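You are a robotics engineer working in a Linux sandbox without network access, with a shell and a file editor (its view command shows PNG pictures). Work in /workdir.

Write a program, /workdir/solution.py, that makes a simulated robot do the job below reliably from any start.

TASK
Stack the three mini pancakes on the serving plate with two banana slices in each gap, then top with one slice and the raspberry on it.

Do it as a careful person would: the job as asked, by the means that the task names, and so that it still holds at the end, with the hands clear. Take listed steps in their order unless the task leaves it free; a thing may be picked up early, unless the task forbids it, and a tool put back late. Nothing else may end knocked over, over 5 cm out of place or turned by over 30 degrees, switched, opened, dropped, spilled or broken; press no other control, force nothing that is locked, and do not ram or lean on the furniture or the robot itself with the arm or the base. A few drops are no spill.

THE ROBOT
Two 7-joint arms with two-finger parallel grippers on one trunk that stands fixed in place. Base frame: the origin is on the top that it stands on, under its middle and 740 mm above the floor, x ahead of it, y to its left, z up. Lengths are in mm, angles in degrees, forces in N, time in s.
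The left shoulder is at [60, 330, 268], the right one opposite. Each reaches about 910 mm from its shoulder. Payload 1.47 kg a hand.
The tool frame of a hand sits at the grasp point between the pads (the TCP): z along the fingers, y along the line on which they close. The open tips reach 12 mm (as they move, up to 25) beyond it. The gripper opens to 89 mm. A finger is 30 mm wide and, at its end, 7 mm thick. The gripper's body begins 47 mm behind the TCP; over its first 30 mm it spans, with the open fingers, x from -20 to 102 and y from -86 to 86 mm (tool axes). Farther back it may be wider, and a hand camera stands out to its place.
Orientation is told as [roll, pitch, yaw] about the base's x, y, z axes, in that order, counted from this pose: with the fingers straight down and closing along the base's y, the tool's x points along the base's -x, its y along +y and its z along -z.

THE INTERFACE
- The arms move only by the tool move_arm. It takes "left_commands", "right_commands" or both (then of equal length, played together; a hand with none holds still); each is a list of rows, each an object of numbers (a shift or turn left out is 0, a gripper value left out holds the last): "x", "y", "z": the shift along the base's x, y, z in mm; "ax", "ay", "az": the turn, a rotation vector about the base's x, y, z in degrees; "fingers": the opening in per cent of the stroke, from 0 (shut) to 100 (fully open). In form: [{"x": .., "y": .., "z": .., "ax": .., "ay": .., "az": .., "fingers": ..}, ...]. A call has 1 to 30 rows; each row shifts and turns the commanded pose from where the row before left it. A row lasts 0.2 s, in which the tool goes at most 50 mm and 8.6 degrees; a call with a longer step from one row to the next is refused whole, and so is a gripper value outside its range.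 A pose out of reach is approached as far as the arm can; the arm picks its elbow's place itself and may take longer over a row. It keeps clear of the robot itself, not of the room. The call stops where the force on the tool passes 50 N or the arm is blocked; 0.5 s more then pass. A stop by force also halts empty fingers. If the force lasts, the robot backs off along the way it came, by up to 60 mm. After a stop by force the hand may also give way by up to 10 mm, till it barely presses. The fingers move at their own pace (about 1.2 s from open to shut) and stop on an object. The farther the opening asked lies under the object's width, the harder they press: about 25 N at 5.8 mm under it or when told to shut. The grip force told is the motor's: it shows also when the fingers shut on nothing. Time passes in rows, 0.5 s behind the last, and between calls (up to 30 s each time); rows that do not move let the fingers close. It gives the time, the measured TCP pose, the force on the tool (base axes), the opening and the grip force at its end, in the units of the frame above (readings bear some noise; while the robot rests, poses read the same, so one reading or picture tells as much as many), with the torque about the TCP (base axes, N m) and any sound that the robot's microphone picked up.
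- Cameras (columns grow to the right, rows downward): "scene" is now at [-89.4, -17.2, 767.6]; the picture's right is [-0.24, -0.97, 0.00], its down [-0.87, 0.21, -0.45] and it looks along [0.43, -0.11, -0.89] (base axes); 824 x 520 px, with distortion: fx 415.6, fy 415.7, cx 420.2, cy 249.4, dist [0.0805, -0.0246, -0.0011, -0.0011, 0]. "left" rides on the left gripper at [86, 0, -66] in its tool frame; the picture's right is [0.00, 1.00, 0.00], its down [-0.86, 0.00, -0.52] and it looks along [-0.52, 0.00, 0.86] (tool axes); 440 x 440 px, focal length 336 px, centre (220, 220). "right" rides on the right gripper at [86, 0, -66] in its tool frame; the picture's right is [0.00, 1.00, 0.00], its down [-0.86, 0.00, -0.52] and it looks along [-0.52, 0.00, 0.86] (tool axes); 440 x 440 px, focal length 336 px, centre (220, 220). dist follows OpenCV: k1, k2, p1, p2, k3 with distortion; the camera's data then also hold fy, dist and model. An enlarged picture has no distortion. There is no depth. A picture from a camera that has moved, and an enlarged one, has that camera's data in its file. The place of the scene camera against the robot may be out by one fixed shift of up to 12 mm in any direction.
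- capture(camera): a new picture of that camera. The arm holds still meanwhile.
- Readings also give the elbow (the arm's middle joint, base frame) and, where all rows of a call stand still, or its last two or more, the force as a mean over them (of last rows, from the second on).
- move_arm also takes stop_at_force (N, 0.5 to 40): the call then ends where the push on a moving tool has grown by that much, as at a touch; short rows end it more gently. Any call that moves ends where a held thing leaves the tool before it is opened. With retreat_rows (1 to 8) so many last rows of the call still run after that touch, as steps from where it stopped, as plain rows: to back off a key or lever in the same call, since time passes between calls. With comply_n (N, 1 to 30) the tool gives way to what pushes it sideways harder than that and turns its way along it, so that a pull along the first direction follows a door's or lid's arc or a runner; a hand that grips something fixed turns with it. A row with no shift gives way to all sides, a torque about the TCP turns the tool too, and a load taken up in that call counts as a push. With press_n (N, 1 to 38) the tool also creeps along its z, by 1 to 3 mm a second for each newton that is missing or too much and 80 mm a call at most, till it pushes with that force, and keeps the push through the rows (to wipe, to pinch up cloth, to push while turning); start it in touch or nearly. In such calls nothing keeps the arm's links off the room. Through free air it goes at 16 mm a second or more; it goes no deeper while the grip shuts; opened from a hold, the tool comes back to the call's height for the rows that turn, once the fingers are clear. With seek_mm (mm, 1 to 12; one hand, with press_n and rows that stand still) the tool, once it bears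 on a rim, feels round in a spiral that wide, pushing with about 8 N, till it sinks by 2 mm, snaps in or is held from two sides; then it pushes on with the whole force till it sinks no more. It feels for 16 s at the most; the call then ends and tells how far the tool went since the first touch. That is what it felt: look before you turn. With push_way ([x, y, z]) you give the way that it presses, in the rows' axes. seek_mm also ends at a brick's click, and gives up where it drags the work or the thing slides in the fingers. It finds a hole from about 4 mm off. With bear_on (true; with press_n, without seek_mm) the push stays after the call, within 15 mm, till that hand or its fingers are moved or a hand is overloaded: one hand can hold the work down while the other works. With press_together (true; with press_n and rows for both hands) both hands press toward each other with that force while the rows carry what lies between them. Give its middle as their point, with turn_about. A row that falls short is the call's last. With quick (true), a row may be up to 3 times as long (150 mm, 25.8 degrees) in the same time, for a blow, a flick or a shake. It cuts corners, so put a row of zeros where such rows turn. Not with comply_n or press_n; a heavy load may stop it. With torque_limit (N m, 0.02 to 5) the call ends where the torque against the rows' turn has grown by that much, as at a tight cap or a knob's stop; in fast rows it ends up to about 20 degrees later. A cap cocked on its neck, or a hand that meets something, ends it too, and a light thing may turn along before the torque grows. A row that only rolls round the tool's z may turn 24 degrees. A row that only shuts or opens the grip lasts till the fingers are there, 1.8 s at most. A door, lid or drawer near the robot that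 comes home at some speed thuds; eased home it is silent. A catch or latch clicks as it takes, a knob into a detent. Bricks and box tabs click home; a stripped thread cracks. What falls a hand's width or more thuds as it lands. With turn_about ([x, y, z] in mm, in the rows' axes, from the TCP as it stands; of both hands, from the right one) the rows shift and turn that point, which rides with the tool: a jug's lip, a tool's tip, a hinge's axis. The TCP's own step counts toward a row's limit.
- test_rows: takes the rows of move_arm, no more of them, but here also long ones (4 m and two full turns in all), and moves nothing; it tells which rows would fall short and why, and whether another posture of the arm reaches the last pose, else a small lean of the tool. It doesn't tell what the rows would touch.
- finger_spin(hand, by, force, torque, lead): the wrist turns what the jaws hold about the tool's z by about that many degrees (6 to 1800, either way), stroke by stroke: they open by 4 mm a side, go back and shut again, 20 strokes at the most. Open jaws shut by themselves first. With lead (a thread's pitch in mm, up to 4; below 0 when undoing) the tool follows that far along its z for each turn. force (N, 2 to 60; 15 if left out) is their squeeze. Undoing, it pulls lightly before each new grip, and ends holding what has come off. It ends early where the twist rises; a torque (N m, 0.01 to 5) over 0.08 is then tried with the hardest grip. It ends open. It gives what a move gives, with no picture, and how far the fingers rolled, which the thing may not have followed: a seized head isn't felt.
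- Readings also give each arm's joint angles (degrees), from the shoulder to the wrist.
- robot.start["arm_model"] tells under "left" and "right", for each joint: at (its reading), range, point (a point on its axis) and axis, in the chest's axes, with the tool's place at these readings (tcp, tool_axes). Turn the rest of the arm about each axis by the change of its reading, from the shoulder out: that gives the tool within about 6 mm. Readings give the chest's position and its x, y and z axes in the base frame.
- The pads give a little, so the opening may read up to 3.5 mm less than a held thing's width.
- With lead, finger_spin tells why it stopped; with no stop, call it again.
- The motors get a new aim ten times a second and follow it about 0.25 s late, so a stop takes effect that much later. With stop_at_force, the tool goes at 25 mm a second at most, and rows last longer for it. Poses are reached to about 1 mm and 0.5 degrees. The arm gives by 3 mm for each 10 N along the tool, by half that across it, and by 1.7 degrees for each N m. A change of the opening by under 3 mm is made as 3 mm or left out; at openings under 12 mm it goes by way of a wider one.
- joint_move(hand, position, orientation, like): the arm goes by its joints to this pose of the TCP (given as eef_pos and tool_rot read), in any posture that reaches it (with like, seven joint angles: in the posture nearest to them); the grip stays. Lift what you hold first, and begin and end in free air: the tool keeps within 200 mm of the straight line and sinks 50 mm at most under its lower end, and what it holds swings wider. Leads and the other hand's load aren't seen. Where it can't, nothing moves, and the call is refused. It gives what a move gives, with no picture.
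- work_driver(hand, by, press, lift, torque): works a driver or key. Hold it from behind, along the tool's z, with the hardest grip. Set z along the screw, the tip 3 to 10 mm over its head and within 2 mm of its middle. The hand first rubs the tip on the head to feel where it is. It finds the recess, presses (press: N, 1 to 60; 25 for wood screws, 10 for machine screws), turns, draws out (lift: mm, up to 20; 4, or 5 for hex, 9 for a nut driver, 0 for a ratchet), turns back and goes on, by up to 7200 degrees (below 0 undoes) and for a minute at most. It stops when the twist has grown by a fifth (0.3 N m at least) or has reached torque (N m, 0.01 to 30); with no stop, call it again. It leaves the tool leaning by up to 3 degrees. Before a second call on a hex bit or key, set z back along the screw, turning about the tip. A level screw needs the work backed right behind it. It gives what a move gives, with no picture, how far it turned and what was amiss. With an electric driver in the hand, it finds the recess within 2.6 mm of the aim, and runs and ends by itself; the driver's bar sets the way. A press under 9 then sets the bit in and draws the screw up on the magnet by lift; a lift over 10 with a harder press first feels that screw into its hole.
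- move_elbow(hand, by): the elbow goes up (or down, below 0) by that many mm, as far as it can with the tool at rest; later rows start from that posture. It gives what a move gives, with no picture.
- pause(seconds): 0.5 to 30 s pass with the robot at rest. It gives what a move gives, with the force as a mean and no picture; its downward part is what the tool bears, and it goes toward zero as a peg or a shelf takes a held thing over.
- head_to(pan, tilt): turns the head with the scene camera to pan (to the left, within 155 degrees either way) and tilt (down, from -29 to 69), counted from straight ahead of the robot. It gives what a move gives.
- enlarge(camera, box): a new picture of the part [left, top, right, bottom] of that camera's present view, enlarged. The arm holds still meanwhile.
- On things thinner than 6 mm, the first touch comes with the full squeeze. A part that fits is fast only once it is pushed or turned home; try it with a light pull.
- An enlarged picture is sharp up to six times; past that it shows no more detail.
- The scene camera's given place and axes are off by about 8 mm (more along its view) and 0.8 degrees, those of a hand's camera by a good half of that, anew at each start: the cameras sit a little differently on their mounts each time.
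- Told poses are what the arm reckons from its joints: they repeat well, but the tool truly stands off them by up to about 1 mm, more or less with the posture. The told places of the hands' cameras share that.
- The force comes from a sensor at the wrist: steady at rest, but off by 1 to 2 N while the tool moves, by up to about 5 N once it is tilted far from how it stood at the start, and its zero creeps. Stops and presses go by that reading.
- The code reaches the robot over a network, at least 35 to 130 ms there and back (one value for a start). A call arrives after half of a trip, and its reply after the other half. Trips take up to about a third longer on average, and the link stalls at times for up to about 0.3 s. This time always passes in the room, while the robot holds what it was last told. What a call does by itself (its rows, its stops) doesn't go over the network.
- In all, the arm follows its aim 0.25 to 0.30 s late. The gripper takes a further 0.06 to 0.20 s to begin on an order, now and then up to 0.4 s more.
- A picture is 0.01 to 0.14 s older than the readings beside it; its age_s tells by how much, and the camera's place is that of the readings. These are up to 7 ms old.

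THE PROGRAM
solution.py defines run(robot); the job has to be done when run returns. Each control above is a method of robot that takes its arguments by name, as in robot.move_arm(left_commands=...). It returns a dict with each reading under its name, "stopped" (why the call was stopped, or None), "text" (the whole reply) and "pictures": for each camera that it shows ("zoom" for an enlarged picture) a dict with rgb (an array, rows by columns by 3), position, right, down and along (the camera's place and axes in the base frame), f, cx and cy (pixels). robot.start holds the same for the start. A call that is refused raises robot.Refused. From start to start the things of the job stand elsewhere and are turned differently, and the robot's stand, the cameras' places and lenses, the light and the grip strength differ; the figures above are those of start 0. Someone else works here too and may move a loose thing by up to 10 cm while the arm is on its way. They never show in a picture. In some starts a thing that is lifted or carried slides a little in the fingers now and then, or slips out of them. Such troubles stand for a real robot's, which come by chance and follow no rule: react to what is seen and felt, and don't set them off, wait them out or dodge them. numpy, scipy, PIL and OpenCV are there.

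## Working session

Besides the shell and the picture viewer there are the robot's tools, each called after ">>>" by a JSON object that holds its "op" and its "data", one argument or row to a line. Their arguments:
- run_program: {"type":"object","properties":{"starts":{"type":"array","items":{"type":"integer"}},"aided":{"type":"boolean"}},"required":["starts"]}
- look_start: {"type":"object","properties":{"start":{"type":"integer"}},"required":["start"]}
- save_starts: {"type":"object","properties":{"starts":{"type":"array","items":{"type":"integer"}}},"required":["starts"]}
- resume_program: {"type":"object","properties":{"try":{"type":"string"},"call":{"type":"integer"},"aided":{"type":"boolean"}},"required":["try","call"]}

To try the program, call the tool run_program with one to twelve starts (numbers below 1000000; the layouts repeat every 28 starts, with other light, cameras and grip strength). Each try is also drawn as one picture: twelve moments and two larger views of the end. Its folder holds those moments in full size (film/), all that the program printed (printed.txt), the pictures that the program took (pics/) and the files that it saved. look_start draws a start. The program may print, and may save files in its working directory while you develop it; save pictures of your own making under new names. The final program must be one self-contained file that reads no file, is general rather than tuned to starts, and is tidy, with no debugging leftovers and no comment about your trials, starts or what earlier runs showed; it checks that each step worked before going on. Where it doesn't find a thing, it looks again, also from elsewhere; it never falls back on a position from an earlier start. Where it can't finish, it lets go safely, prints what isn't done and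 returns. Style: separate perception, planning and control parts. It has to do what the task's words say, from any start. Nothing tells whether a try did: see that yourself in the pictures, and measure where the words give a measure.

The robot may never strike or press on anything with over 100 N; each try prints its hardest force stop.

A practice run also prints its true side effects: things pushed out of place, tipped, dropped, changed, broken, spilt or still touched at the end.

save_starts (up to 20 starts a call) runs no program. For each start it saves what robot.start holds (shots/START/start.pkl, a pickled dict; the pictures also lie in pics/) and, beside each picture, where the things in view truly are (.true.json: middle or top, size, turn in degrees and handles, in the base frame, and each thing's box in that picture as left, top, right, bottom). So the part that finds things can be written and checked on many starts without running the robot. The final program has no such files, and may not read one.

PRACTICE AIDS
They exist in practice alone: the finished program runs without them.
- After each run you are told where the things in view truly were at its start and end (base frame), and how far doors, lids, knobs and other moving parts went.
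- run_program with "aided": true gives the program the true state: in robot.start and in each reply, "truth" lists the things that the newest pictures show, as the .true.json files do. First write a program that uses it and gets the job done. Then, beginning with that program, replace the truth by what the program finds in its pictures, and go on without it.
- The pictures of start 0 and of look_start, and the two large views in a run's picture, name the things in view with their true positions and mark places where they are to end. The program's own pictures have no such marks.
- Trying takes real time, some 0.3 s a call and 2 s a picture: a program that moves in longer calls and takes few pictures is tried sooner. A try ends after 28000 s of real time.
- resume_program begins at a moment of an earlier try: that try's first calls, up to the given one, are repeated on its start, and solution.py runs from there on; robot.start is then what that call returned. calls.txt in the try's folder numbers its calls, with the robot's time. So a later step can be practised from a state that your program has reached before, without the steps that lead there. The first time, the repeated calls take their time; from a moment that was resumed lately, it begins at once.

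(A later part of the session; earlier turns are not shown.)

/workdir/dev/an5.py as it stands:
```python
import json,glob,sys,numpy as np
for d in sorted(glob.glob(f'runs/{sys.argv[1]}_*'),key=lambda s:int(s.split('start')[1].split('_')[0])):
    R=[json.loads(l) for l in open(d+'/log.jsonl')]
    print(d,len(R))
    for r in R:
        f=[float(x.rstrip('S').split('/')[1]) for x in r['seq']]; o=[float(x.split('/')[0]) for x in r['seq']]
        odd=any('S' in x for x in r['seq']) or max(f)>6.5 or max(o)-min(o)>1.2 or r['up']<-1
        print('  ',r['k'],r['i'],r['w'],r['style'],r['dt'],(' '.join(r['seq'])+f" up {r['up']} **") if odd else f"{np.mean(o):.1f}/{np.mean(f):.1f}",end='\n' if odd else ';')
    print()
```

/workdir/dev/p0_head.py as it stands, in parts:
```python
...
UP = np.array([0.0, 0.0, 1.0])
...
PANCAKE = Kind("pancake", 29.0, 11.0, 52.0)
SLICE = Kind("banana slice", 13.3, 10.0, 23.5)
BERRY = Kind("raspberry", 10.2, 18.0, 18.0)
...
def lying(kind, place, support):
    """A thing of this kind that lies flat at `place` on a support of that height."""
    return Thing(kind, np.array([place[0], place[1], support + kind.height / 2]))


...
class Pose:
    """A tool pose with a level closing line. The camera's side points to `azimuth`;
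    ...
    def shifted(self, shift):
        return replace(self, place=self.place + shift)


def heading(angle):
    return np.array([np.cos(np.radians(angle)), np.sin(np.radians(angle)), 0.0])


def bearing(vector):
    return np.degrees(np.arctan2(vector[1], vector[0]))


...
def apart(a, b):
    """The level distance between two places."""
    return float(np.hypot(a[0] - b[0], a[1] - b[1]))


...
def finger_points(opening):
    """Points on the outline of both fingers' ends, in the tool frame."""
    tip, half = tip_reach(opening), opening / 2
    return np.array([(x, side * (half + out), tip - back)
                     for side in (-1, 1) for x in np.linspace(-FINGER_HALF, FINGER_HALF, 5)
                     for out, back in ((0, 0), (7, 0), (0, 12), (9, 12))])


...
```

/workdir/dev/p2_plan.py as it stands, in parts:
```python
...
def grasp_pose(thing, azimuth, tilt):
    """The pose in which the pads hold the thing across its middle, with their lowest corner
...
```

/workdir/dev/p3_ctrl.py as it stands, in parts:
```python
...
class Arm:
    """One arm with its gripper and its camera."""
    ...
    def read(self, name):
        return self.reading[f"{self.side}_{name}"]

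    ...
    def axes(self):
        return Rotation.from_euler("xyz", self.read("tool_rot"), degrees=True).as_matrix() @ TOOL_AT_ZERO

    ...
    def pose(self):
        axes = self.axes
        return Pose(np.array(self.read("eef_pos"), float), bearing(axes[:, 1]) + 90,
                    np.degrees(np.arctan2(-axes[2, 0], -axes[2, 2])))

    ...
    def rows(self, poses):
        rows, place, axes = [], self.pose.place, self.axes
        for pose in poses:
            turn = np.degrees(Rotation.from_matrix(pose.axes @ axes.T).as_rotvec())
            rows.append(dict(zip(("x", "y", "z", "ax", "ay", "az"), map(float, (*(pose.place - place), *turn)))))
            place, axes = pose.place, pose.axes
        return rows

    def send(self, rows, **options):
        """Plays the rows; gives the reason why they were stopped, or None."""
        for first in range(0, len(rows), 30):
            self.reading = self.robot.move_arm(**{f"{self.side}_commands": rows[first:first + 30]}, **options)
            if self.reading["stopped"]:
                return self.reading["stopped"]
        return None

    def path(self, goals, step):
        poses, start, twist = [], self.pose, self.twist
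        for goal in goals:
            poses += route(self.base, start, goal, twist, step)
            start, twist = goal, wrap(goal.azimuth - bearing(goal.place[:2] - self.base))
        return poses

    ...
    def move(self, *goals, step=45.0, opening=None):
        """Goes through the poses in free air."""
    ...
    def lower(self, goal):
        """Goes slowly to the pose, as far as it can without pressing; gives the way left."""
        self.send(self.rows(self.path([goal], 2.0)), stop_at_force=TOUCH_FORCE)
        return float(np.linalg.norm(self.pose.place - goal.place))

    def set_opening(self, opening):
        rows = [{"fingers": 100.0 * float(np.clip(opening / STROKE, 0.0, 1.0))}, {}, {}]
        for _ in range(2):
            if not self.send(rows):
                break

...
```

>>> {"op": "run_program", "data": {
  "starts": [0,17,25,11,4,20,6],
  "aided": true
}}

```text
start 0: the program ran to its end; ended at 333 s after 203 calls; force stops 0; side effects: banana slice broken; banana slice broken; stack berry broken; picture: runs/016_start0/film.png
truly, at the start (base frame, mm): mini pancake middle [231.0, 299.0, 17.0], turned -166.0 degrees; mini pancake middle [185.0, -48.0, 20.0], turned -20.0 degrees; mini pancake middle [340.0, 224.0, 20.0], turned -108.0 degrees; banana slice middle [185.0, -489.0, 19.0], turned 24.0 degrees; banana slice middle [324.0, -374.0, 19.0], turned 0.0 degrees; banana slice middle [361.0, -539.0, 19.0], turned 9.0 degrees; banana slice middle [195.0, -396.0, 19.0], turned -13.0 degrees; banana slice middle [219.0, -536.0, 19.0], turned -164.0 degrees; raspberry middle [269.0, -468.0, 23.0], turned 123.0 degrees; serving plate middle [247.0, -198.0, 21.0], turned -90.0 degrees; recipe card middle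 [525.0, -78.0, 133.0], turned -91.0 degrees; plating board middle [271.0, -138.0, 7.0], turned -90.0 degrees
truly, at the end (base frame, mm): mini pancake middle [231.0, 300.0, 16.0], turned -166.0 degrees; mini pancake middle [186.0, -51.0, 20.0], turned -16.0 degrees; mini pancake middle [340.0, 224.0, 20.0], turned -108.0 degrees; banana slice middle [186.0, -489.0, 19.0], turned 20.0 degrees; banana slice middle [325.0, -375.0, 19.0], turned -8.0 degrees; banana slice middle [362.0, -539.0, 19.0], turned 3.0 degrees; banana slice middle [195.0, -396.0, 19.0], turned -13.0 degrees; banana slice middle [219.0, -536.0, 19.0], turned -160.0 degrees; raspberry middle [269.0, -468.0, 23.0], turned 122.0 degrees; serving plate middle [247.0, -198.0, 21.0], turned -90.0 degrees

start 17: the program ran to its end; ended at 340 s after 211 calls; force stops 0; side effects: banana slice broken; banana slice broken; stack berry broken; picture: runs/016_start17/film.png
truly, at the start (base frame, mm): mini pancake middle [216.0, -3.0, 20.0], turned -38.0 degrees; mini pancake middle [189.0, 134.0, 20.0], turned 55.0 degrees; banana slice middle [235.0, -485.0, 19.0], turned -61.0 degrees; banana slice middle [304.0, -451.0, 19.0], turned -128.0 degrees; banana slice middle [195.0, -339.0, 19.0], turned 125.0 degrees; banana slice middle [321.0, -325.0, 19.0], turned 44.0 degrees; raspberry middle [373.0, -401.0, 23.0], turned 100.0 degrees; serving plate middle [249.0, -184.0, 21.0], turned 5.0 degrees; recipe card middle [528.0, -38.0, 133.0], turned -90.0 degrees; plating board middle [269.0, -91.0, 7.0], turned -88.0 degrees
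truly, at the end (base frame, mm): mini pancake middle [215.0, -3.0, 20.0], turned -36.0 degrees; mini pancake middle [189.0, 134.0, 20.0], turned 55.0 degrees; banana slice middle [344.0, -499.0, 19.0], turned -175.0 degrees; banana slice middle [237.0, -486.0, 19.0], turned -47.0 degrees; banana slice middle [304.0, -451.0, 19.0], turned -134.0 degrees; banana slice middle [195.0, -339.0, 19.0], turned 125.0 degrees; banana slice middle [323.0, -325.0, 19.0], turned 37.0 degrees; raspberry middle [372.0, -401.0, 23.0], turned 96.0 degrees; serving plate middle [249.0, -184.0, 21.0], turned 5.0 degrees

start 25: the program ran to its end; ended at 293 s after 179 calls; force stops 0; side effects: banana slice broken; picture: runs/016_start25/film.png
truly, at the start (base frame, mm): mini pancake middle [186.0, -15.0, 20.0], turned 46.0 degrees; mini pancake middle [220.0, 219.0, 20.0], turned 24.0 degrees; mini pancake middle [280.0, 324.0, 20.0], turned 154.0 degrees; banana slice middle [214.0, -335.0, 19.0], turned -72.0 degrees; banana slice middle [359.0, -380.0, 19.0], turned -124.0 degrees; banana slice middle [370.0, -431.0, 19.0], turned -144.0 degrees; banana slice middle [275.0, -388.0, 19.0], turned -57.0 degrees; banana slice middle [264.0, -516.0, 19.0], turned -78.0 degrees; raspberry middle [201.0, -528.0, 23.0], turned 20.0 degrees; serving plate middle [278.0, -161.0, 21.0], turned -172.0 degrees; recipe card middle [528.0, -103.0, 133.0], turned -88.0 degrees; plating board middle [275.0, -98.0, 7.0], turned -89.0 degrees
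truly, at the end (base frame, mm): mini pancake middle [187.0, -15.0, 20.0], turned 46.0 degrees; mini pancake middle [220.0, 219.0, 20.0], turned 24.0 degrees; mini pancake middle [280.0, 324.0, 20.0], turned 154.0 degrees; banana slice middle [214.0, -335.0, 19.0], turned -72.0 degrees; banana slice middle [358.0, -381.0, 19.0], turned -123.0 degrees; banana slice middle [273.0, -424.0, 19.0], turned -143.0 degrees; banana slice middle [275.0, -388.0, 19.0], turned -57.0 degrees; banana slice middle [264.0, -516.0, 19.0], turned -78.0 degrees; raspberry middle [214.0, -559.0, 8.0], turned 58.0 degrees; serving plate middle [278.0, -161.0, 21.0], turned -172.0 degrees

start 11: the program ran to its end; ended at 291 s after 186 calls; force stops 0; side effects: stack berry broken; picture: runs/016_start11/film.png
truly, at the start (base frame, mm): mini pancake middle [219.0, 50.0, 20.0], turned -64.0 degrees; mini pancake middle [318.0, 274.0, 20.0], turned 147.0 degrees; mini pancake middle [226.0, 141.0, 20.0], turned 156.0 degrees; banana slice middle [198.0, -371.0, 19.0], turned 58.0 degrees; banana slice middle [366.0, -356.0, 19.0], turned 37.0 degrees; banana slice middle [209.0, -493.0, 19.0], turned -169.0 degrees; banana slice middle [281.0, -500.0, 19.0], turned 96.0 degrees; raspberry middle [319.0, -391.0, 23.0], turned 90.0 degrees; serving plate middle [317.0, -173.0, 21.0], turned -97.0 degrees; recipe card middle [526.0, -86.0, 133.0], turned -90.0 degrees; plating board middle [266.0, -80.0, 7.0], turned -90.0 degrees
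truly, at the end (base frame, mm): mini pancake middle [219.0, 48.0, 20.0], turned -64.0 degrees; mini pancake middle [318.0, 274.0, 20.0], turned 147.0 degrees; mini pancake middle [226.0, 141.0, 20.0], turned 156.0 degrees; banana slice middle [367.0, -355.0, 19.0], turned 31.0 degrees; banana slice middle [207.0, -491.0, 19.0], turned -167.0 degrees; banana slice middle [280.0, -500.0, 19.0], turned 98.0 degrees; banana slice middle [192.0, -422.0, 19.0], turned 131.0 degrees; raspberry middle [318.0, -391.0, 23.0], turned 95.0 degrees; serving plate middle [317.0, -173.0, 21.0], turned -97.0 degrees

start 4: the program ran to its end; ended at 392 s after 249 calls; force stops 0; side effects: banana slice broken; stack berry broken; picture: runs/016_start4/film.png
truly, at the start (base frame, mm): mini pancake middle [184.0, 82.0, 20.0], turned 87.0 degrees; mini pancake middle [331.0, 187.0, 20.0], turned 173.0 degrees; mini pancake middle [221.0, 242.0, 20.0], turned -79.0 degrees; banana slice middle [218.0, -573.0, 19.0], turned -102.0 degrees; banana slice middle [360.0, -589.0, 19.0], turned 8.0 degrees; banana slice middle [309.0, -505.0, 19.0], turned -84.0 degrees; raspberry middle [232.0, -490.0, 23.0], turned -45.0 degrees; serving plate middle [261.0, -148.0, 21.0], turned 48.0 degrees; recipe card middle [524.0, -247.0, 133.0], turned -89.0 degrees; plating board middle [266.0, -170.0, 7.0], turned -89.0 degrees
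truly, at the end (base frame, mm): mini pancake middle [184.0, 82.0, 20.0], turned 84.0 degrees; mini pancake middle [331.0, 187.0, 20.0], turned 173.0 degrees; mini pancake middle [221.0, 242.0, 20.0], turned -79.0 degrees; banana slice middle [217.0, -573.0, 19.0], turned -93.0 degrees; banana slice middle [347.0, -444.0, 19.0], turned 178.0 degrees; banana slice middle [358.0, -588.0, 19.0], turned 2.0 degrees; banana slice middle [230.0, -449.0, 19.0], turned -88.0 degrees; banana slice middle [311.0, -506.0, 19.0], turned -79.0 degrees; raspberry middle [233.0, -490.0, 23.0], turned -49.0 degrees; serving plate middle [261.0, -148.0, 21.0], turned 48.0 degrees; recipe card middle [524.0, -247.0, 133.0], turned -89.0 degrees

start 20: the program ran to its end; ended at 391 s after 246 calls; force stops 0; side effects: none; picture: runs/016_start20/film.png
truly, at the start (base frame, mm): mini pancake middle [217.0, 36.0, 20.0], turned -104.0 degrees; mini pancake middle [335.0, 182.0, 20.0], turned -81.0 degrees; mini pancake middle [221.0, 331.0, 20.0], turned 121.0 degrees; banana slice middle [347.0, -409.0, 19.0], turned 118.0 degrees; banana slice middle [198.0, -498.0, 19.0], turned 167.0 degrees; banana slice middle [284.0, -377.0, 19.0], turned 129.0 degrees; banana slice middle [360.0, -357.0, 19.0], turned 114.0 degrees; banana slice middle [297.0, -505.0, 19.0], turned -105.0 degrees; serving plate middle [244.0, -151.0, 21.0], turned -93.0 degrees; recipe card middle [526.0, -86.0, 133.0], turned -90.0 degrees; plating board middle [271.0, -92.0, 7.0], turned -93.0 degrees
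truly, at the end (base frame, mm): mini pancake middle [218.0, 35.0, 20.0], turned -103.0 degrees; mini pancake middle [335.0, 182.0, 20.0], turned -81.0 degrees; mini pancake middle [221.0, 331.0, 20.0], turned 121.0 degrees; banana slice middle [346.0, -410.0, 19.0], turned 121.0 degrees; banana slice middle [198.0, -497.0, 19.0], turned 165.0 degrees; banana slice middle [284.0, -378.0, 19.0], turned 132.0 degrees; banana slice middle [357.0, -358.0, 19.0], turned 112.0 degrees; banana slice middle [298.0, -505.0, 19.0], turned -108.0 degrees; raspberry middle [224.0, -410.0, 23.0], turned -65.0 degrees; serving plate middle [244.0, -151.0, 21.0], turned -93.0 degrees

start 6: the program ran to its end; ended at 284 s after 178 calls; force stops 0; side effects: none; picture: runs/016_start6/film.png
truly, at the start (base frame, mm): mini pancake middle [189.0, 193.0, 20.0], turned -7.0 degrees; mini pancake middle [300.0, 184.0, 20.0], turned 75.0 degrees; mini pancake middle [272.0, 297.0, 20.0], turned -82.0 degrees; banana slice middle [216.0, 28.0, 19.0], turned 128.0 degrees; banana slice middle [327.0, -282.0, 19.0], turned 56.0 degrees; banana slice middle [209.0, -305.0, 19.0], turned 95.0 degrees; banana slice middle [377.0, -336.0, 19.0], turned -93.0 degrees; serving plate middle [245.0, -110.0, 21.0], turned -90.0 degrees; recipe card middle [508.0, -30.0, 133.0], turned -91.0 degrees; plating board middle [270.0, -50.0, 7.0], turned -90.0 degrees
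truly, at the end (base frame, mm): mini pancake middle [188.0, 193.0, 20.0], turned -8.0 degrees; mini pancake middle [300.0, 184.0, 20.0], turned 75.0 degrees; mini pancake middle [272.0, 297.0, 20.0], turned -82.0 degrees; banana slice middle [216.0, 26.0, 19.0], turned 130.0 degrees; banana slice middle [326.0, -283.0, 19.0], turned 53.0 degrees; banana slice middle [192.0, -413.0, 19.0], turned 168.0 degrees; banana slice middle [209.0, -305.0, 19.0], turned 95.0 degrees; banana slice middle [376.0, -336.0, 19.0], turned -93.0 degrees; raspberry middle [285.0, -459.0, 23.0], turned -91.0 degrees; serving plate middle [245.0, -110.0, 21.0], turned -90.0 degrees
```

```bash
cd /workdir && python3 dev/an5.py 016
```

```text
runs/016_start0 17
   ban 0 22.8 one 1.3 23.5/1.9;   ban 0 22.8 lift 1.3 23.2/1.8;   ban 0 22.8 two 1.4 19.2/0.2 22.7/0.1 22.7/0.0S 22.7/0.2 22.7/0.1 22.7/0.1 up -1 **
   ban 1 22.8 lift 1.6 23.2/0.0S 23.2/0.1 23.2/0.1 23.2/0.0 up -5 **
   ban 1 22.8 two 1.4 23.2/0.1 23.2/0.1 23.2/0.1 23.2/0.1 23.2/0.1 23.2/0.0 up -5 **
   ban 1 22.8 one 1.2 23.2/0.2 23.2/0.1 23.2/0.1 23.2/0.2 23.2/0.1 23.2/0.1 up -4 **
   ban 2 24.2 one 1.3 24.0/1.9;   ban 2 24.2 lift 1.3 24.3/1.6;   ban 2 24.2 two 1.3 24.0/2.0;   ban 3 24.2 lift 1.4 23.5/1.4;   ban 3 24.2 lift 1.7 24.3/0.0S 24.3/0.1 24.3/0.0 24.3/0.1 up -5 **
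   ban 3 24.2 one 1.3 24.3/0.1 24.3/0.1 24.3/0.1 24.3/0.1 24.3/0.1 24.3/0.1 up -5 **
   ras 4 19.0 one 1.4 19.2/3.1;   ras 4 19.0 one 1.3 18.1/13.0 19.2/0.0 19.2/0.0S 19.2/0.0 19.2/0.1 19.2/0.1 up -2 **
   ras 4 19.0 one 1.2 19.2/0.1 19.2/0.1 19.2/0.1 19.2/0.1 19.2/0.0 19.2/0.0 up -5 **
   pan 0 50.0 one 1.9 45.6/12.5 50.8/2.8 57.2/1.8S 50.5/2.7 50.5/2.5 50.5/2.2 up -4 **
   pan 0 50.0 one 2.0 50.8/6.3S 52.4/6.0 50.8/1.5S 49.1/11.2 56.4/1.3S 52.9/1.7S up -3 **

runs/016_start4 21
   ban 0 24.2 lift 1.4 27.9/1.4S 24.9/1.3 24.3/0.9 24.3/1.2 up -5 **
   ban 0 24.2 two 1.3 23.2/2.1;   ban 0 24.2 lift 1.7 28.9/1.1S 24.9/1.1 24.9/1.1 24.9/1.2 up -5 **
   ban 1 22.8 two 1.6 31.2/0.0 18.4/7.1 22.4/0.0S 22.4/0.8 22.4/0.5 22.4/0.0 up 0 **
   ban 1 22.8 two 1.3 22.8/0.3;   ban 1 22.8 two 1.3 22.8/0.3;   ban 2 23.5 one 1.4 23.9/2.2;   ban 2 23.5 lift 1.5 26.8/1.5S 23.9/1.1S 23.6/1.1 23.6/0.9 up -5 **
   ban 2 23.5 lift 1.2 23.9/0.7;   ban 3 22.8 one 1.2 23.8/3.1;   ban 3 22.8 lift 1.2 23.6/2.8;   ban 3 22.8 lift 1.2 23.6/2.5;   ban 4 22.8 one 1.2 23.6/2.7;   ban 4 22.8 lift 1.1 23.6/2.7;   ban 4 22.8 two 1.0 23.2/3.3;   ras 5 19.0 two 1.3 19.6/1.5;   ras 5 19.0 one 1.2 18.1/13.6 18.8/0.1 18.8/0.1S 18.8/0.1 18.8/0.1 18.8/0.0 up -1 **
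   ras 5 19.0 one 1.2 18.8/0.0 18.8/0.1 18.8/0.1 18.8/0.1 18.8/0.0 18.8/0.2 up -5 **
   pan 0 53.0 two 1.0 52.2/2.7;   pan 0 53.0 lift 1.7 52.8/1.6;   pan 0 53.0 lift 1.2 53.2/1.5;
runs/016_start6 15
   ban 0 23.5 two 1.3 24.0/1.8;   ban 0 23.5 lift 1.7 24.3/1.5;   ban 0 23.5 one 1.2 24.0/1.8;   ban 1 24.2 lift 1.1 24.3/1.4;   ban 1 24.2 one 1.2 24.9/1.0;   ban 1 24.2 one 1.8 33.6/0.2S 24.9/0.4 24.9/1.4 24.9/1.0 24.9/0.9 24.9/1.4 up 0 **
   ban 2 22.8 one 1.1 23.7/2.5;   ban 2 22.8 one 1.2 23.7/2.5;   ban 2 22.8 one 1.1 23.7/2.6;   ras 3 18.3 one 1.2 19.5/2.7;   ras 3 18.3 lift 1.2 19.5/2.5;   ras 3 18.3 one 1.3 19.5/2.6;   pan 0 50.0 one 1.4 51.4/2.8;   pan 0 50.0 one 1.4 51.4/3.2;   pan 0 50.0 one 1.4 51.4/3.1;
runs/016_start11 15
   ban 0 23.5 one 1.2 24.5/2.0;   ban 0 23.5 two 1.3 24.0/2.0;   ban 0 23.5 two 1.3 23.5/1.9;   ban 1 23.5 two 1.3 24.5/2.0;   ban 1 23.5 one 1.2 24.5/2.3;   ban 1 23.5 one 1.2 24.5/2.3;   ban 2 22.8 one 1.7 21.1/19.7 22.8/7.6 30.5/0.4S 23.5/2.4 23.5/2.6 23.5/2.5 up -5 **
   ban 2 22.8 one 1.1 23.5/2.6;   ban 2 22.8 two 1.3 20.9/20.3 23.3/2.1 23.3/1.6 23.3/1.7 23.3/2.4 23.3/2.0 up 0 **
   ras 3 18.3 one 1.2 19.2/2.2;   ras 3 18.3 lift 1.1 18.7/2.3;   ras 3 18.3 lift 1.4 26.9/0.5S 18.7/0.0 18.7/0.1 18.7/0.1 up -5 **
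   pan 0 53.0 two 1.8 53.5/2.5S 53.5/1.6 53.5/1.1 53.5/2.0 53.5/1.6 53.5/1.5 up 0 **
   pan 0 53.0 one 1.1 52.8/2.7;   pan 0 53.0 two 1.0 52.8/2.2;
runs/016_start17 18
   ban 0 23.5 one 2.3 28.0/1.4S 24.4/1.1 24.1/0.7S 24.1/1.3 24.1/0.5 24.1/0.5 up 0 **
   ban 0 23.5 one 1.1 23.5/0.9;   ban 0 23.5 one 1.2 23.6/0.4;   ban 1 22.8 lift 1.2 23.2/2.9;   ban 1 22.8 lift 2.1 23.2/0.0S 23.2/0.1 23.2/0.0 23.2/0.1 up -5 **
   ban 1 22.8 two 1.4 23.2/0.0 23.2/0.0 23.2/0.1 23.2/0.0 23.2/0.1 23.2/0.0 up -5 **
   ban 2 22.8 lift 1.6 22.4/0.1S 22.7/0.9 22.7/0.7 22.7/1.0 up -5 **
   ban 2 22.8 lift 0.9 23.2/0.8;   ban 2 22.8 lift 1.2 23.2/0.5;   ban 3 22.8 two 1.5 22.7/2.6;   ban 3 22.8 lift 1.2 23.2/1.9;   ban 3 22.8 two 0.7 22.1/9.9 23.5/1.2 23.5/1.1S 23.5/1.2 23.5/0.5 23.5/1.1 up 1 **
   ras 4 18.3 lift 1.3 22.1/0.9S 18.5/0.1 18.5/0.0 18.5/0.1 up -5 **
   ras 4 18.3 two 1.4 18.5/0.0 18.5/0.0 18.5/0.1 18.5/0.1 18.5/0.0 18.5/0.1 up -5 **
   ras 4 18.3 lift 1.2 18.5/0.1 18.5/0.1 18.5/0.0 18.5/0.0 up -5 **
   pan 0 50.0 one 1.9 50.4/3.7;   pan 0 50.0 two 1.8 54.0/10.8S 51.5/2.7 51.2/2.8 51.2/3.2 51.2/3.2 51.2/3.3 up 0 **
   pan 0 50.0 two 1.6 50.9/3.7;
runs/016_start20 21
   ban 0 22.8 one 1.2 23.8/2.2;   ban 0 22.8 two 1.2 23.8/2.1;   ban 0 22.8 two 1.0 23.8/2.2;   ban 1 23.5 two 1.4 24.1/1.0;   ban 1 23.5 lift 1.7 24.1/0.8 24.1/1.3 24.1/0.8 24.1/1.3 up -2 **
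   ban 1 23.5 two 1.3 24.1/1.2 27.7/0.8 23.8/1.0 23.8/1.2 23.8/1.4 23.8/0.6 up 0 **
   ban 2 22.8 lift 1.2 23.8/1.8;   ban 2 22.8 lift 1.2 23.0/1.9;   ban 2 22.8 two 1.4 23.8/3.2 21.2/14.7 26.6/1.5S 23.8/0.9 23.8/0.3 23.8/1.4 up -4 **
   ban 3 23.5 lift 1.2 24.5/1.4;   ban 3 23.5 two 0.8 24.2/2.0;   ban 3 23.5 lift 1.9 24.5/1.4;   ban 4 22.8 lift 1.2 23.8/1.3 23.8/1.5 23.8/1.3 23.8/0.1S up -4 **
   ban 4 22.8 one 1.2 22.9/1.0;   ban 4 22.8 two 1.4 23.8/0.7;   ras 5 19.0 two 1.3 19.1/1.6;   ras 5 19.0 one 1.2 19.4/1.1;   ras 5 19.0 lift 1.2 20.2/1.0;   pan 0 50.0 lift 1.2 51.5/3.4;   pan 0 50.0 one 1.2 51.9/3.3;   pan 0 50.0 two 1.0 51.5/4.9 51.5/3.4 51.5/3.4 51.5/3.7 51.5/3.5 51.5/3.5 up -2 **

runs/016_start25 15
   ban 0 22.8 two 1.3 30.9/0.0 23.7/1.9 23.7/1.6 23.7/1.6 23.7/2.3 23.7/2.4 up 0 **
   ban 0 22.8 one 1.3 23.7/2.1;   ban 0 22.8 lift 1.2 23.1/1.8;   ban 1 23.5 two 1.8 27.6/1.3S 24.0/1.3 24.0/0.8 24.0/1.0 24.0/0.8 24.0/0.6 up 0 **
   ban 1 23.5 lift 1.1 23.1/1.9;   ban 1 23.5 lift 1.2 23.7/1.4;   ban 3 23.5 lift 1.4 32.1/0.5S 23.7/1.0 23.7/1.5 23.7/1.1 up -5 **
   ban 3 23.5 lift 1.6 23.7/0.1S 23.7/0.1 23.7/0.1 23.7/0.1 up -5 **
   ban 3 23.5 one 1.2 23.7/0.1 23.7/0.1 23.7/0.0 23.7/0.0 23.7/0.1 23.7/0.1 up -4 **
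   ras 4 19.0 lift 1.2 19.2/1.1;   ras 4 19.0 lift 1.2 19.5/0.8;   ras 4 19.0 two 1.4 18.3/0.1 18.3/0.1 18.3/0.1 18.3/0.1 18.3/0.1 18.3/0.1 up -20 **
   pan 0 53.0 lift 1.4 53.7/2.4;   pan 0 53.0 two 1.7 56.4/3.9S 53.1/2.8 53.1/2.3 53.1/2.6 53.1/2.6 53.1/1.9 up 0 **
   pan 0 53.0 one 1.4 53.8/2.0;
```

```bash
cd /workdir && cat > dev/exp_base.py <<'EOF'
import json,os
class Mount: pass
KN={'mini pancake':PANCAKE,'banana slice':SLICE,'raspberry':BERRY}
F=lambda w:{'fingers':w/0.89}
rng=np.random.default_rng(int.from_bytes(os.urandom(4),'little'))
F_=open('log.txt','w')
def log(*a): F_.write(' '.join(map(str,a))+'\n'); F_.flush()
def items(robot,names=('banana slice','raspberry'),turns=(0,-45,45),all_turns=False,tilt=0):
    arm=Arm(robot,'right'); L=Arm(robot,'left')
    L.move(L.pose.shifted([-120,0,40]),L.rest)
    arm.move(Pose(np.array([330.,-400,320]),0,-15))
    tr=robot.capture(camera=arm.side)['truth']
    S=[t for t in tr if t['name'] in names and t['tilt']==0 and 480>apart(t['centre'],arm.base)>180 and t['centre'][2]>15]
    for i,t in enumerate(S):
        K=KN[t['name']]; wide=2*K.radius+12
        for turn in turns:
          near=lambda r:min(r['truth'],key=lambda u:apart(u['centre'],t['centre'])+1000*(u['name']!=t['name']))
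          th=lying(K,t['centre'],14)
          p=grasp_pose(th,bearing(th.centre[:2]-arm.base)+turn,0)
          try:
              arm.move(arm.pose.shifted(UP*30),p.shifted(UP*60),p.shifted(UP*25),opening=wide)
          except Setback: continue
          r=robot.capture(camera=arm.side); tt=near(r); th=lying(K,tt['centre'],14); p=grasp_pose(th,p.azimuth,tilt() if callable(tilt) else tilt)
          if tt['tilt'] or tt['centre'][2]<15: continue
          pts=finger_points(wide+2)@p.axes.T+p.place
          if min([np.linalg.norm(pts[:,:2]-u['centre'][:2],axis=1).min()-u['size'][0]/2 for u in r['truth'] if u is not tt and u['size'][0]<200]+[99])<2: continue
          try: arm.move(p.shifted(UP*20))
          except Setback: continue
          for _ in range(3):
              if arm.lower(p)<2: break
          else: continue
          yield arm,K,p,wide,i
          arm.set_opening(wide)
          if not all_turns: break
    arm.move(arm.pose.shifted(UP*30),arm.rest)
def rd(arm,s=None): return f"{arm.read('opening')}/{arm.read('finger_force')}{'S' if s else ''}"
EOF
cat > dev/exp_grip5.py <<'EOF'
def run(robot):
    for arm,K,p,wide,i in items(robot):
        if i==1 and K is SLICE:
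            for rep in range(2):
                arm.send([F(wide)]); arm.move(p); t0=arm.reading['time_s']
                try:
                    arm.reading=robot.finger_spin(hand='right',by=-6,force=2,lead=-0.1)
                    log('spin',round(arm.reading['time_s']-t0,1),rd(arm),arm.reading['stopped'],[l for l in arm.reading['text'].split('\n') if not l.startswith(('left','right','chest'))],(arm.pose.place-p.place).round(1))
                except robot.Refused as e: log('refused',e)
                arm.reading=robot.pause(seconds=1); log(rd(arm))
            continue
        w=float(rng.choice([26.0,25.6,25.2] if K is SLICE else [20.2,19.8])); out=[]
        for rep in range(10):
            arm.send([F(wide-5)]); t0=arm.reading['time_s']
            s=arm.send([F(w)]); dt=arm.reading['time_s']-t0; a=rd(arm,s)
            arm.reading=robot.pause(seconds=0.5)
            out.append(f"{a}>{rd(arm)}"+(f"[{dt:.1f}]" if dt>1.5 else ''))
        log(K.name[:3],w,*out)
EOF
cat dev/p0_head.py dev/p2_plan.py dev/p3_ctrl.py dev/exp_base.py dev/exp_grip5.py > solution.py
```

```text
(no output)
```

>>> {"op": "run_program", "data": {
  "starts": [0,17,20],
  "aided": true
}}

```text
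start 0: the program ran to its end; ended at 205 s after 158 calls; force stops 0; side effects: banana slice broken; picture: runs/017_start0/film.png
truly, at the start (base frame, mm): mini pancake middle [231.0, 299.0, 17.0], turned -166.0 degrees; mini pancake middle [185.0, -48.0, 20.0], turned -20.0 degrees; mini pancake middle [340.0, 224.0, 20.0], turned -108.0 degrees; banana slice middle [185.0, -489.0, 19.0], turned 24.0 degrees; banana slice middle [324.0, -374.0, 19.0], turned 0.0 degrees; banana slice middle [361.0, -539.0, 19.0], turned 9.0 degrees; banana slice middle [195.0, -396.0, 19.0], turned -13.0 degrees; banana slice middle [219.0, -536.0, 19.0], turned -164.0 degrees; raspberry middle [269.0, -468.0, 23.0], turned 123.0 degrees; serving plate middle [247.0, -198.0, 21.0], turned -90.0 degrees; recipe card middle [525.0, -78.0, 133.0], turned -91.0 degrees; plating board middle [271.0, -138.0, 7.0], turned -90.0 degrees
truly, at the end (base frame, mm): mini pancake middle [231.0, 300.0, 16.0], turned -166.0 degrees; mini pancake middle [185.0, -48.0, 20.0], turned -20.0 degrees; mini pancake middle [340.0, 224.0, 20.0], turned -108.0 degrees; banana slice middle [209.0, -439.0, 19.0], turned 20.0 degrees; banana slice middle [325.0, -374.0, 19.0], turned 0.0 degrees; banana slice middle [361.0, -540.0, 19.0], turned 9.0 degrees; banana slice middle [195.0, -396.0, 19.0], turned -13.0 degrees; banana slice middle [219.0, -536.0, 19.0], turned -161.0 degrees; raspberry middle [269.0, -468.0, 23.0], turned 122.0 degrees; serving plate middle [247.0, -198.0, 21.0], turned -90.0 degrees

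start 17: the program ran to its end; ended at 196 s after 158 calls; force stops 0; side effects: banana slice broken; picture: runs/017_start17/film.png
truly, at the start (base frame, mm): mini pancake middle [216.0, -3.0, 20.0], turned -38.0 degrees; mini pancake middle [189.0, 134.0, 20.0], turned 55.0 degrees; banana slice middle [235.0, -485.0, 19.0], turned -61.0 degrees; banana slice middle [304.0, -451.0, 19.0], turned -128.0 degrees; banana slice middle [195.0, -339.0, 19.0], turned 125.0 degrees; banana slice middle [321.0, -325.0, 19.0], turned 44.0 degrees; raspberry middle [373.0, -401.0, 23.0], turned 100.0 degrees; serving plate middle [249.0, -184.0, 21.0], turned 5.0 degrees; recipe card middle [528.0, -38.0, 133.0], turned -90.0 degrees; plating board middle [269.0, -91.0, 7.0], turned -88.0 degrees
truly, at the end (base frame, mm): mini pancake middle [216.0, -3.0, 20.0], turned -38.0 degrees; mini pancake middle [189.0, 134.0, 20.0], turned 55.0 degrees; banana slice middle [372.0, -457.0, 19.0], turned -179.0 degrees; banana slice middle [236.0, -485.0, 19.0], turned -48.0 degrees; banana slice middle [304.0, -451.0, 19.0], turned -129.0 degrees; banana slice middle [195.0, -339.0, 19.0], turned 125.0 degrees; banana slice middle [322.0, -324.0, 19.0], turned 42.0 degrees; raspberry middle [373.0, -401.0, 23.0], turned 99.0 degrees; serving plate middle [249.0, -184.0, 21.0], turned 5.0 degrees

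start 20: the program ran to its end; ended at 238 s after 193 calls; force stops 0; side effects: banana slice broken; picture: runs/017_start20/film.png
truly, at the start (base frame, mm): mini pancake middle [217.0, 36.0, 20.0], turned -104.0 degrees; mini pancake middle [335.0, 182.0, 20.0], turned -81.0 degrees; mini pancake middle [221.0, 331.0, 20.0], turned 121.0 degrees; banana slice middle [347.0, -409.0, 19.0], turned 118.0 degrees; banana slice middle [198.0, -498.0, 19.0], turned 167.0 degrees; banana slice middle [284.0, -377.0, 19.0], turned 129.0 degrees; banana slice middle [360.0, -357.0, 19.0], turned 114.0 degrees; banana slice middle [297.0, -505.0, 19.0], turned -105.0 degrees; serving plate middle [244.0, -151.0, 21.0], turned -93.0 degrees; recipe card middle [526.0, -86.0, 133.0], turned -90.0 degrees; plating board middle [271.0, -92.0, 7.0], turned -93.0 degrees
truly, at the end (base frame, mm): mini pancake middle [217.0, 36.0, 20.0], turned -104.0 degrees; mini pancake middle [335.0, 182.0, 20.0], turned -81.0 degrees; mini pancake middle [221.0, 331.0, 20.0], turned 121.0 degrees; banana slice middle [347.0, -408.0, 19.0], turned 119.0 degrees; banana slice middle [197.0, -498.0, 19.0], turned 170.0 degrees; banana slice middle [284.0, -377.0, 19.0], turned 130.0 degrees; banana slice middle [359.0, -357.0, 19.0], turned 113.0 degrees; banana slice middle [297.0, -505.0, 19.0], turned -105.0 degrees; raspberry middle [203.0, -445.0, 23.0], turned -70.0 degrees; serving plate middle [244.0, -151.0, 21.0], turned -93.0 degrees
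```

```bash
cd /workdir && for d in runs/017_*; do echo $d; cat $d/log.txt | cut -c1-600; done
```

```text
runs/017_start0
ban 26.0 25.7/0.0>25.7/0.3 25.7/0.1>25.7/0.2 25.7/0.0>25.7/0.0 25.7/0.0>25.7/0.1 25.7/0.1>25.7/0.1 25.7/0.1>25.7/0.1 25.7/0.2>25.7/0.1 25.7/0.1>25.7/0.1 25.7/0.0>25.7/0.0 25.7/0.0>25.7/0.1
spin 5.3 16.7/0.0 None ['time_s: 68.5', 'head pan, tilt: [-13.7, 63.4]', 'fingers rolled: -6.0', 'strokes: 1'] [ 0.   0.1 -0.2]
16.7/0.0
spin 5.3 15.7/0.1 None ['time_s: 77.7', 'head pan, tilt: [-13.7, 63.4]', 'fingers rolled: -6.0', 'strokes: 1'] [ 0.2  0.  -0.6]
15.7/0.1
ban 26.0 25.9/0.1>25.7/0.5 25.9/0.5>25.9/0.8 26.5/0.7>26.5/0.7 26.5/0.2>26.5/0.4 25.7/0.4>25.7/0.4 25.9/0.5>25.9/0.3 25.9/0.5>26.5/0.3 26.5/0.6>26.5/0.5 26.5/0.4>26.5/0.1 25.7/0.4>25.7/0.3
ban 25.2 25.1/1.0>25.1/0.9 25.7/0.5>25.7/0.9 25.9/0.8>25.9/0.8 25.1/0.8>25.1/0.5 25.7/0.2>25.7/0.6 25.9/1.2>25.9/0.7 25.1/1.5>25.1/0.8 25.7/1.0>25.7/0.8 25.9/1.0>25.9/1.0 25.1/1.0>25.1/0.3
ras 20.2 20.5/0.1>20.5/0.9 20.8/1.0>20.8/0.4 20.8/0.4>20.8/0.3 20.5/0.5>20.5/0.3 20.5/0.9>20.5/0.7 20.8/0.1>20.8/0.5 20.8/0.2>20.8/0.3 20.5/0.7>20.5/0.5 20.5/0.4>20.5/1.0 20.5/0.4>20.8/1.3
runs/017_start17
ban 26.0 26.0/0.9>26.0/0.2 26.0/0.8>26.0/0.9 26.0/0.1>26.0/0.4 26.0/0.4>26.0/0.0 26.0/0.1>26.0/0.2 26.0/0.2>26.0/0.1 26.0/0.1>26.0/0.0 26.0/0.1>26.0/0.0 26.0/0.1>26.0/0.0 26.0/0.0>26.0/0.1
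spin 5.3 15.7/0.1 None ['time_s: 65.4', 'fingers rolled: -6.0', 'strokes: 1'] [-0.3 -0.6 -0. ]
15.7/0.1
spin 5.3 15.1/0.0 None ['time_s: 74.4', 'fingers rolled: -6.0', 'strokes: 1'] [ 0.3  0.4 -0.3]
15.1/0.0
ban 25.6 25.5/0.5>25.5/0.6 25.5/0.2>25.5/0.5 26.0/0.9>26.0/0.4 26.0/0.5>26.0/0.9 25.2/0.8>25.2/0.3 25.5/0.2>25.5/0.3 25.5/0.7>25.5/0.3 26.0/0.1>26.0/0.5 26.0/0.3>26.0/0.1 25.5/0.7>25.5/0.6
ban 25.2 22.1/0.1>25.2/0.8 25.2/0.1>25.2/0.7 25.5/0.5>25.5/0.7 25.5/0.4>25.5/0.1 25.5/0.0>25.5/0.1 25.5/0.1>25.5/0.1 25.5/0.0>25.5/0.0 25.5/0.1>25.5/0.1 25.5/0.1>25.5/0.0 25.5/0.1>25.5/0.1
ras 20.2 20.4/0.0>20.4/0.1 20.4/0.0>20.4/0.1 20.4/0.1>20.4/0.0 20.4/0.0>20.4/0.1 20.4/0.0>20.4/0.1 20.4/0.1>20.4/0.1 20.4/0.0>20.4/0.0 20.4/0.0>20.4/0.1 20.4/0.1>20.4/0.1 20.4/0.0>20.4/0.0
runs/017_start20
ban 25.6 25.9/0.5>25.9/0.5 25.9/0.9>25.9/0.5 26.3/0.1>26.3/0.7 25.6/0.5>25.6/0.9 25.9/1.2>25.9/0.4 25.9/1.2>25.9/0.7 26.3/0.8>26.3/0.2 25.6/0.9>25.6/0.3 25.9/1.1>25.9/0.3 25.9/0.5>25.9/1.0
spin 5.1 15.5/0.0 None ['time_s: 66.0', 'head pan, tilt: [-15.5, 64.5]', 'fingers rolled: -6.0', 'strokes: 1'] [0.3 0.  0.2]
15.5/0.1
spin 5.3 15.5/0.1 None ['time_s: 75.0', 'head pan, tilt: [-15.5, 64.5]', 'fingers rolled: -6.0', 'strokes: 1'] [-0.2 -0.6 -0. ]
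15.5/0.1
ban 26.0 25.9/0.1>25.9/0.8 25.9/0.2>25.9/0.1 25.9/0.0>25.9/0.2 25.9/0.0>25.9/0.1 25.9/0.0>25.9/0.2 25.9/0.1>25.9/0.1 25.9/0.0>25.9/0.1 25.9/0.1>25.9/0.2 25.9/0.0>25.9/0.2 25.9/0.1>25.9/0.0
ban 25.6 29.5/0.3S>25.9/0.4[1.8] 25.9/0.4>25.9/0.1 25.9/0.4>25.9/0.4 25.9/0.1>25.9/0.0 25.2/0.4>25.2/0.7 25.6/0.6>25.6/0.5 25.9/0.8>25.9/0.7 25.9/1.0>25.9/0.4 25.9/0.1>25.9/0.3 25.9/0.0>25.9/0.1
ban 26.0 25.9/0.0>25.9/0.0 25.9/0.0>25.9/0.0 25.9/0.1>25.9/0.1 25.9/0.1>25.9/0.2 25.9/0.1>25.9/0.0 25.9/0.1>25.9/0.0 25.9/0.1>25.9/0.1 25.9/0.0>25.9/0.2 25.9/0.0>25.9/0.2 25.9/0.0>25.9/0.0
ras 19.8 20.5/0.5>20.5/0.3 19.4/0.9>19.4/0.1 20.2/1.1>20.2/0.7 20.2/0.8>20.5/0.6 20.5/0.7>20.5/0.4 19.4/1.2>19.4/0.8 20.2/0.2>20.2/0.4 20.5/0.9>20.5/0.7 20.5/0.3>20.5/0.5 19.4/1.2>19.4/1.1
```

```bash
cd /workdir && cat > dev/exp_grip6.py <<'EOF'
def run(robot):
    for arm,K,p,wide,i in items(robot,turns=(-45,45),all_turns=True):
        thr=float(rng.choice([0.25,0.45,0.65])); w=27.0 if K is SLICE else 21.4; out=[]; ev=False
        for n in range(9):
            if n: arm.send([F(w+4.5)])
            t0=arm.reading['time_s']
            s=arm.send([F(w)]); dt=arm.reading['time_s']-t0
            fs=[arm.read('finger_force')]; os_=[arm.read('opening')]
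            for k in range(2):
                arm.send([{}]); fs.append(arm.read('finger_force')); os_.append(arm.read('opening'))
            e=bool(s) or max(fs)>3 or max(abs(o-w) for o in os_)>1.5
            out.append(f"{np.mean(fs):.2f}"+('L' if dt>1.55 else '')+(f"EV{fs}{os_}" if e else ''))
            if np.mean(fs)>=thr and not e: break
            w-=0.4
        p=arm.pose; seq=[]
        near=lambda:min((t for t in robot.capture(camera='right')['truth'] if KN.get(t['name']) is K),key=lambda u:apart(u['centre'],arm.pose.place))
        t0=near(); c0=arm.axes.T@(t0['centre']-arm.pose.place)
        for g in (p.shifted(UP*22),Pose(p.place+UP*22+heading(p.azimuth)*40,p.azimuth+(30 if i%2 else -30)),p.shifted(UP*22),Pose(p.place+UP*22+heading(p.azimuth)*40,p.azimuth+(30 if i%2 else -30)),p.shifted(UP*22),p.shifted(UP*4)):
            for _ in range(3):
                s=arm.send(arm.rows(arm.path([g],15))); seq.append(f"{arm.read('finger_force')}{'S' if s else ''}")
                if not s: break
        t=near(); d=arm.axes.T@(t['centre']-arm.pose.place)-c0
        log(K.name[:3],thr,round(w,1),*out,'|',*seq,'|',d.round().astype(int).tolist(),t['tilt'])
        arm.send(arm.rows([p.shifted(UP*min(max(d[2],0.5),4))]))
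EOF
cat dev/p0_head.py dev/p2_plan.py dev/p3_ctrl.py dev/exp_base.py dev/exp_grip6.py > solution.py
```

```text
(no output)
```

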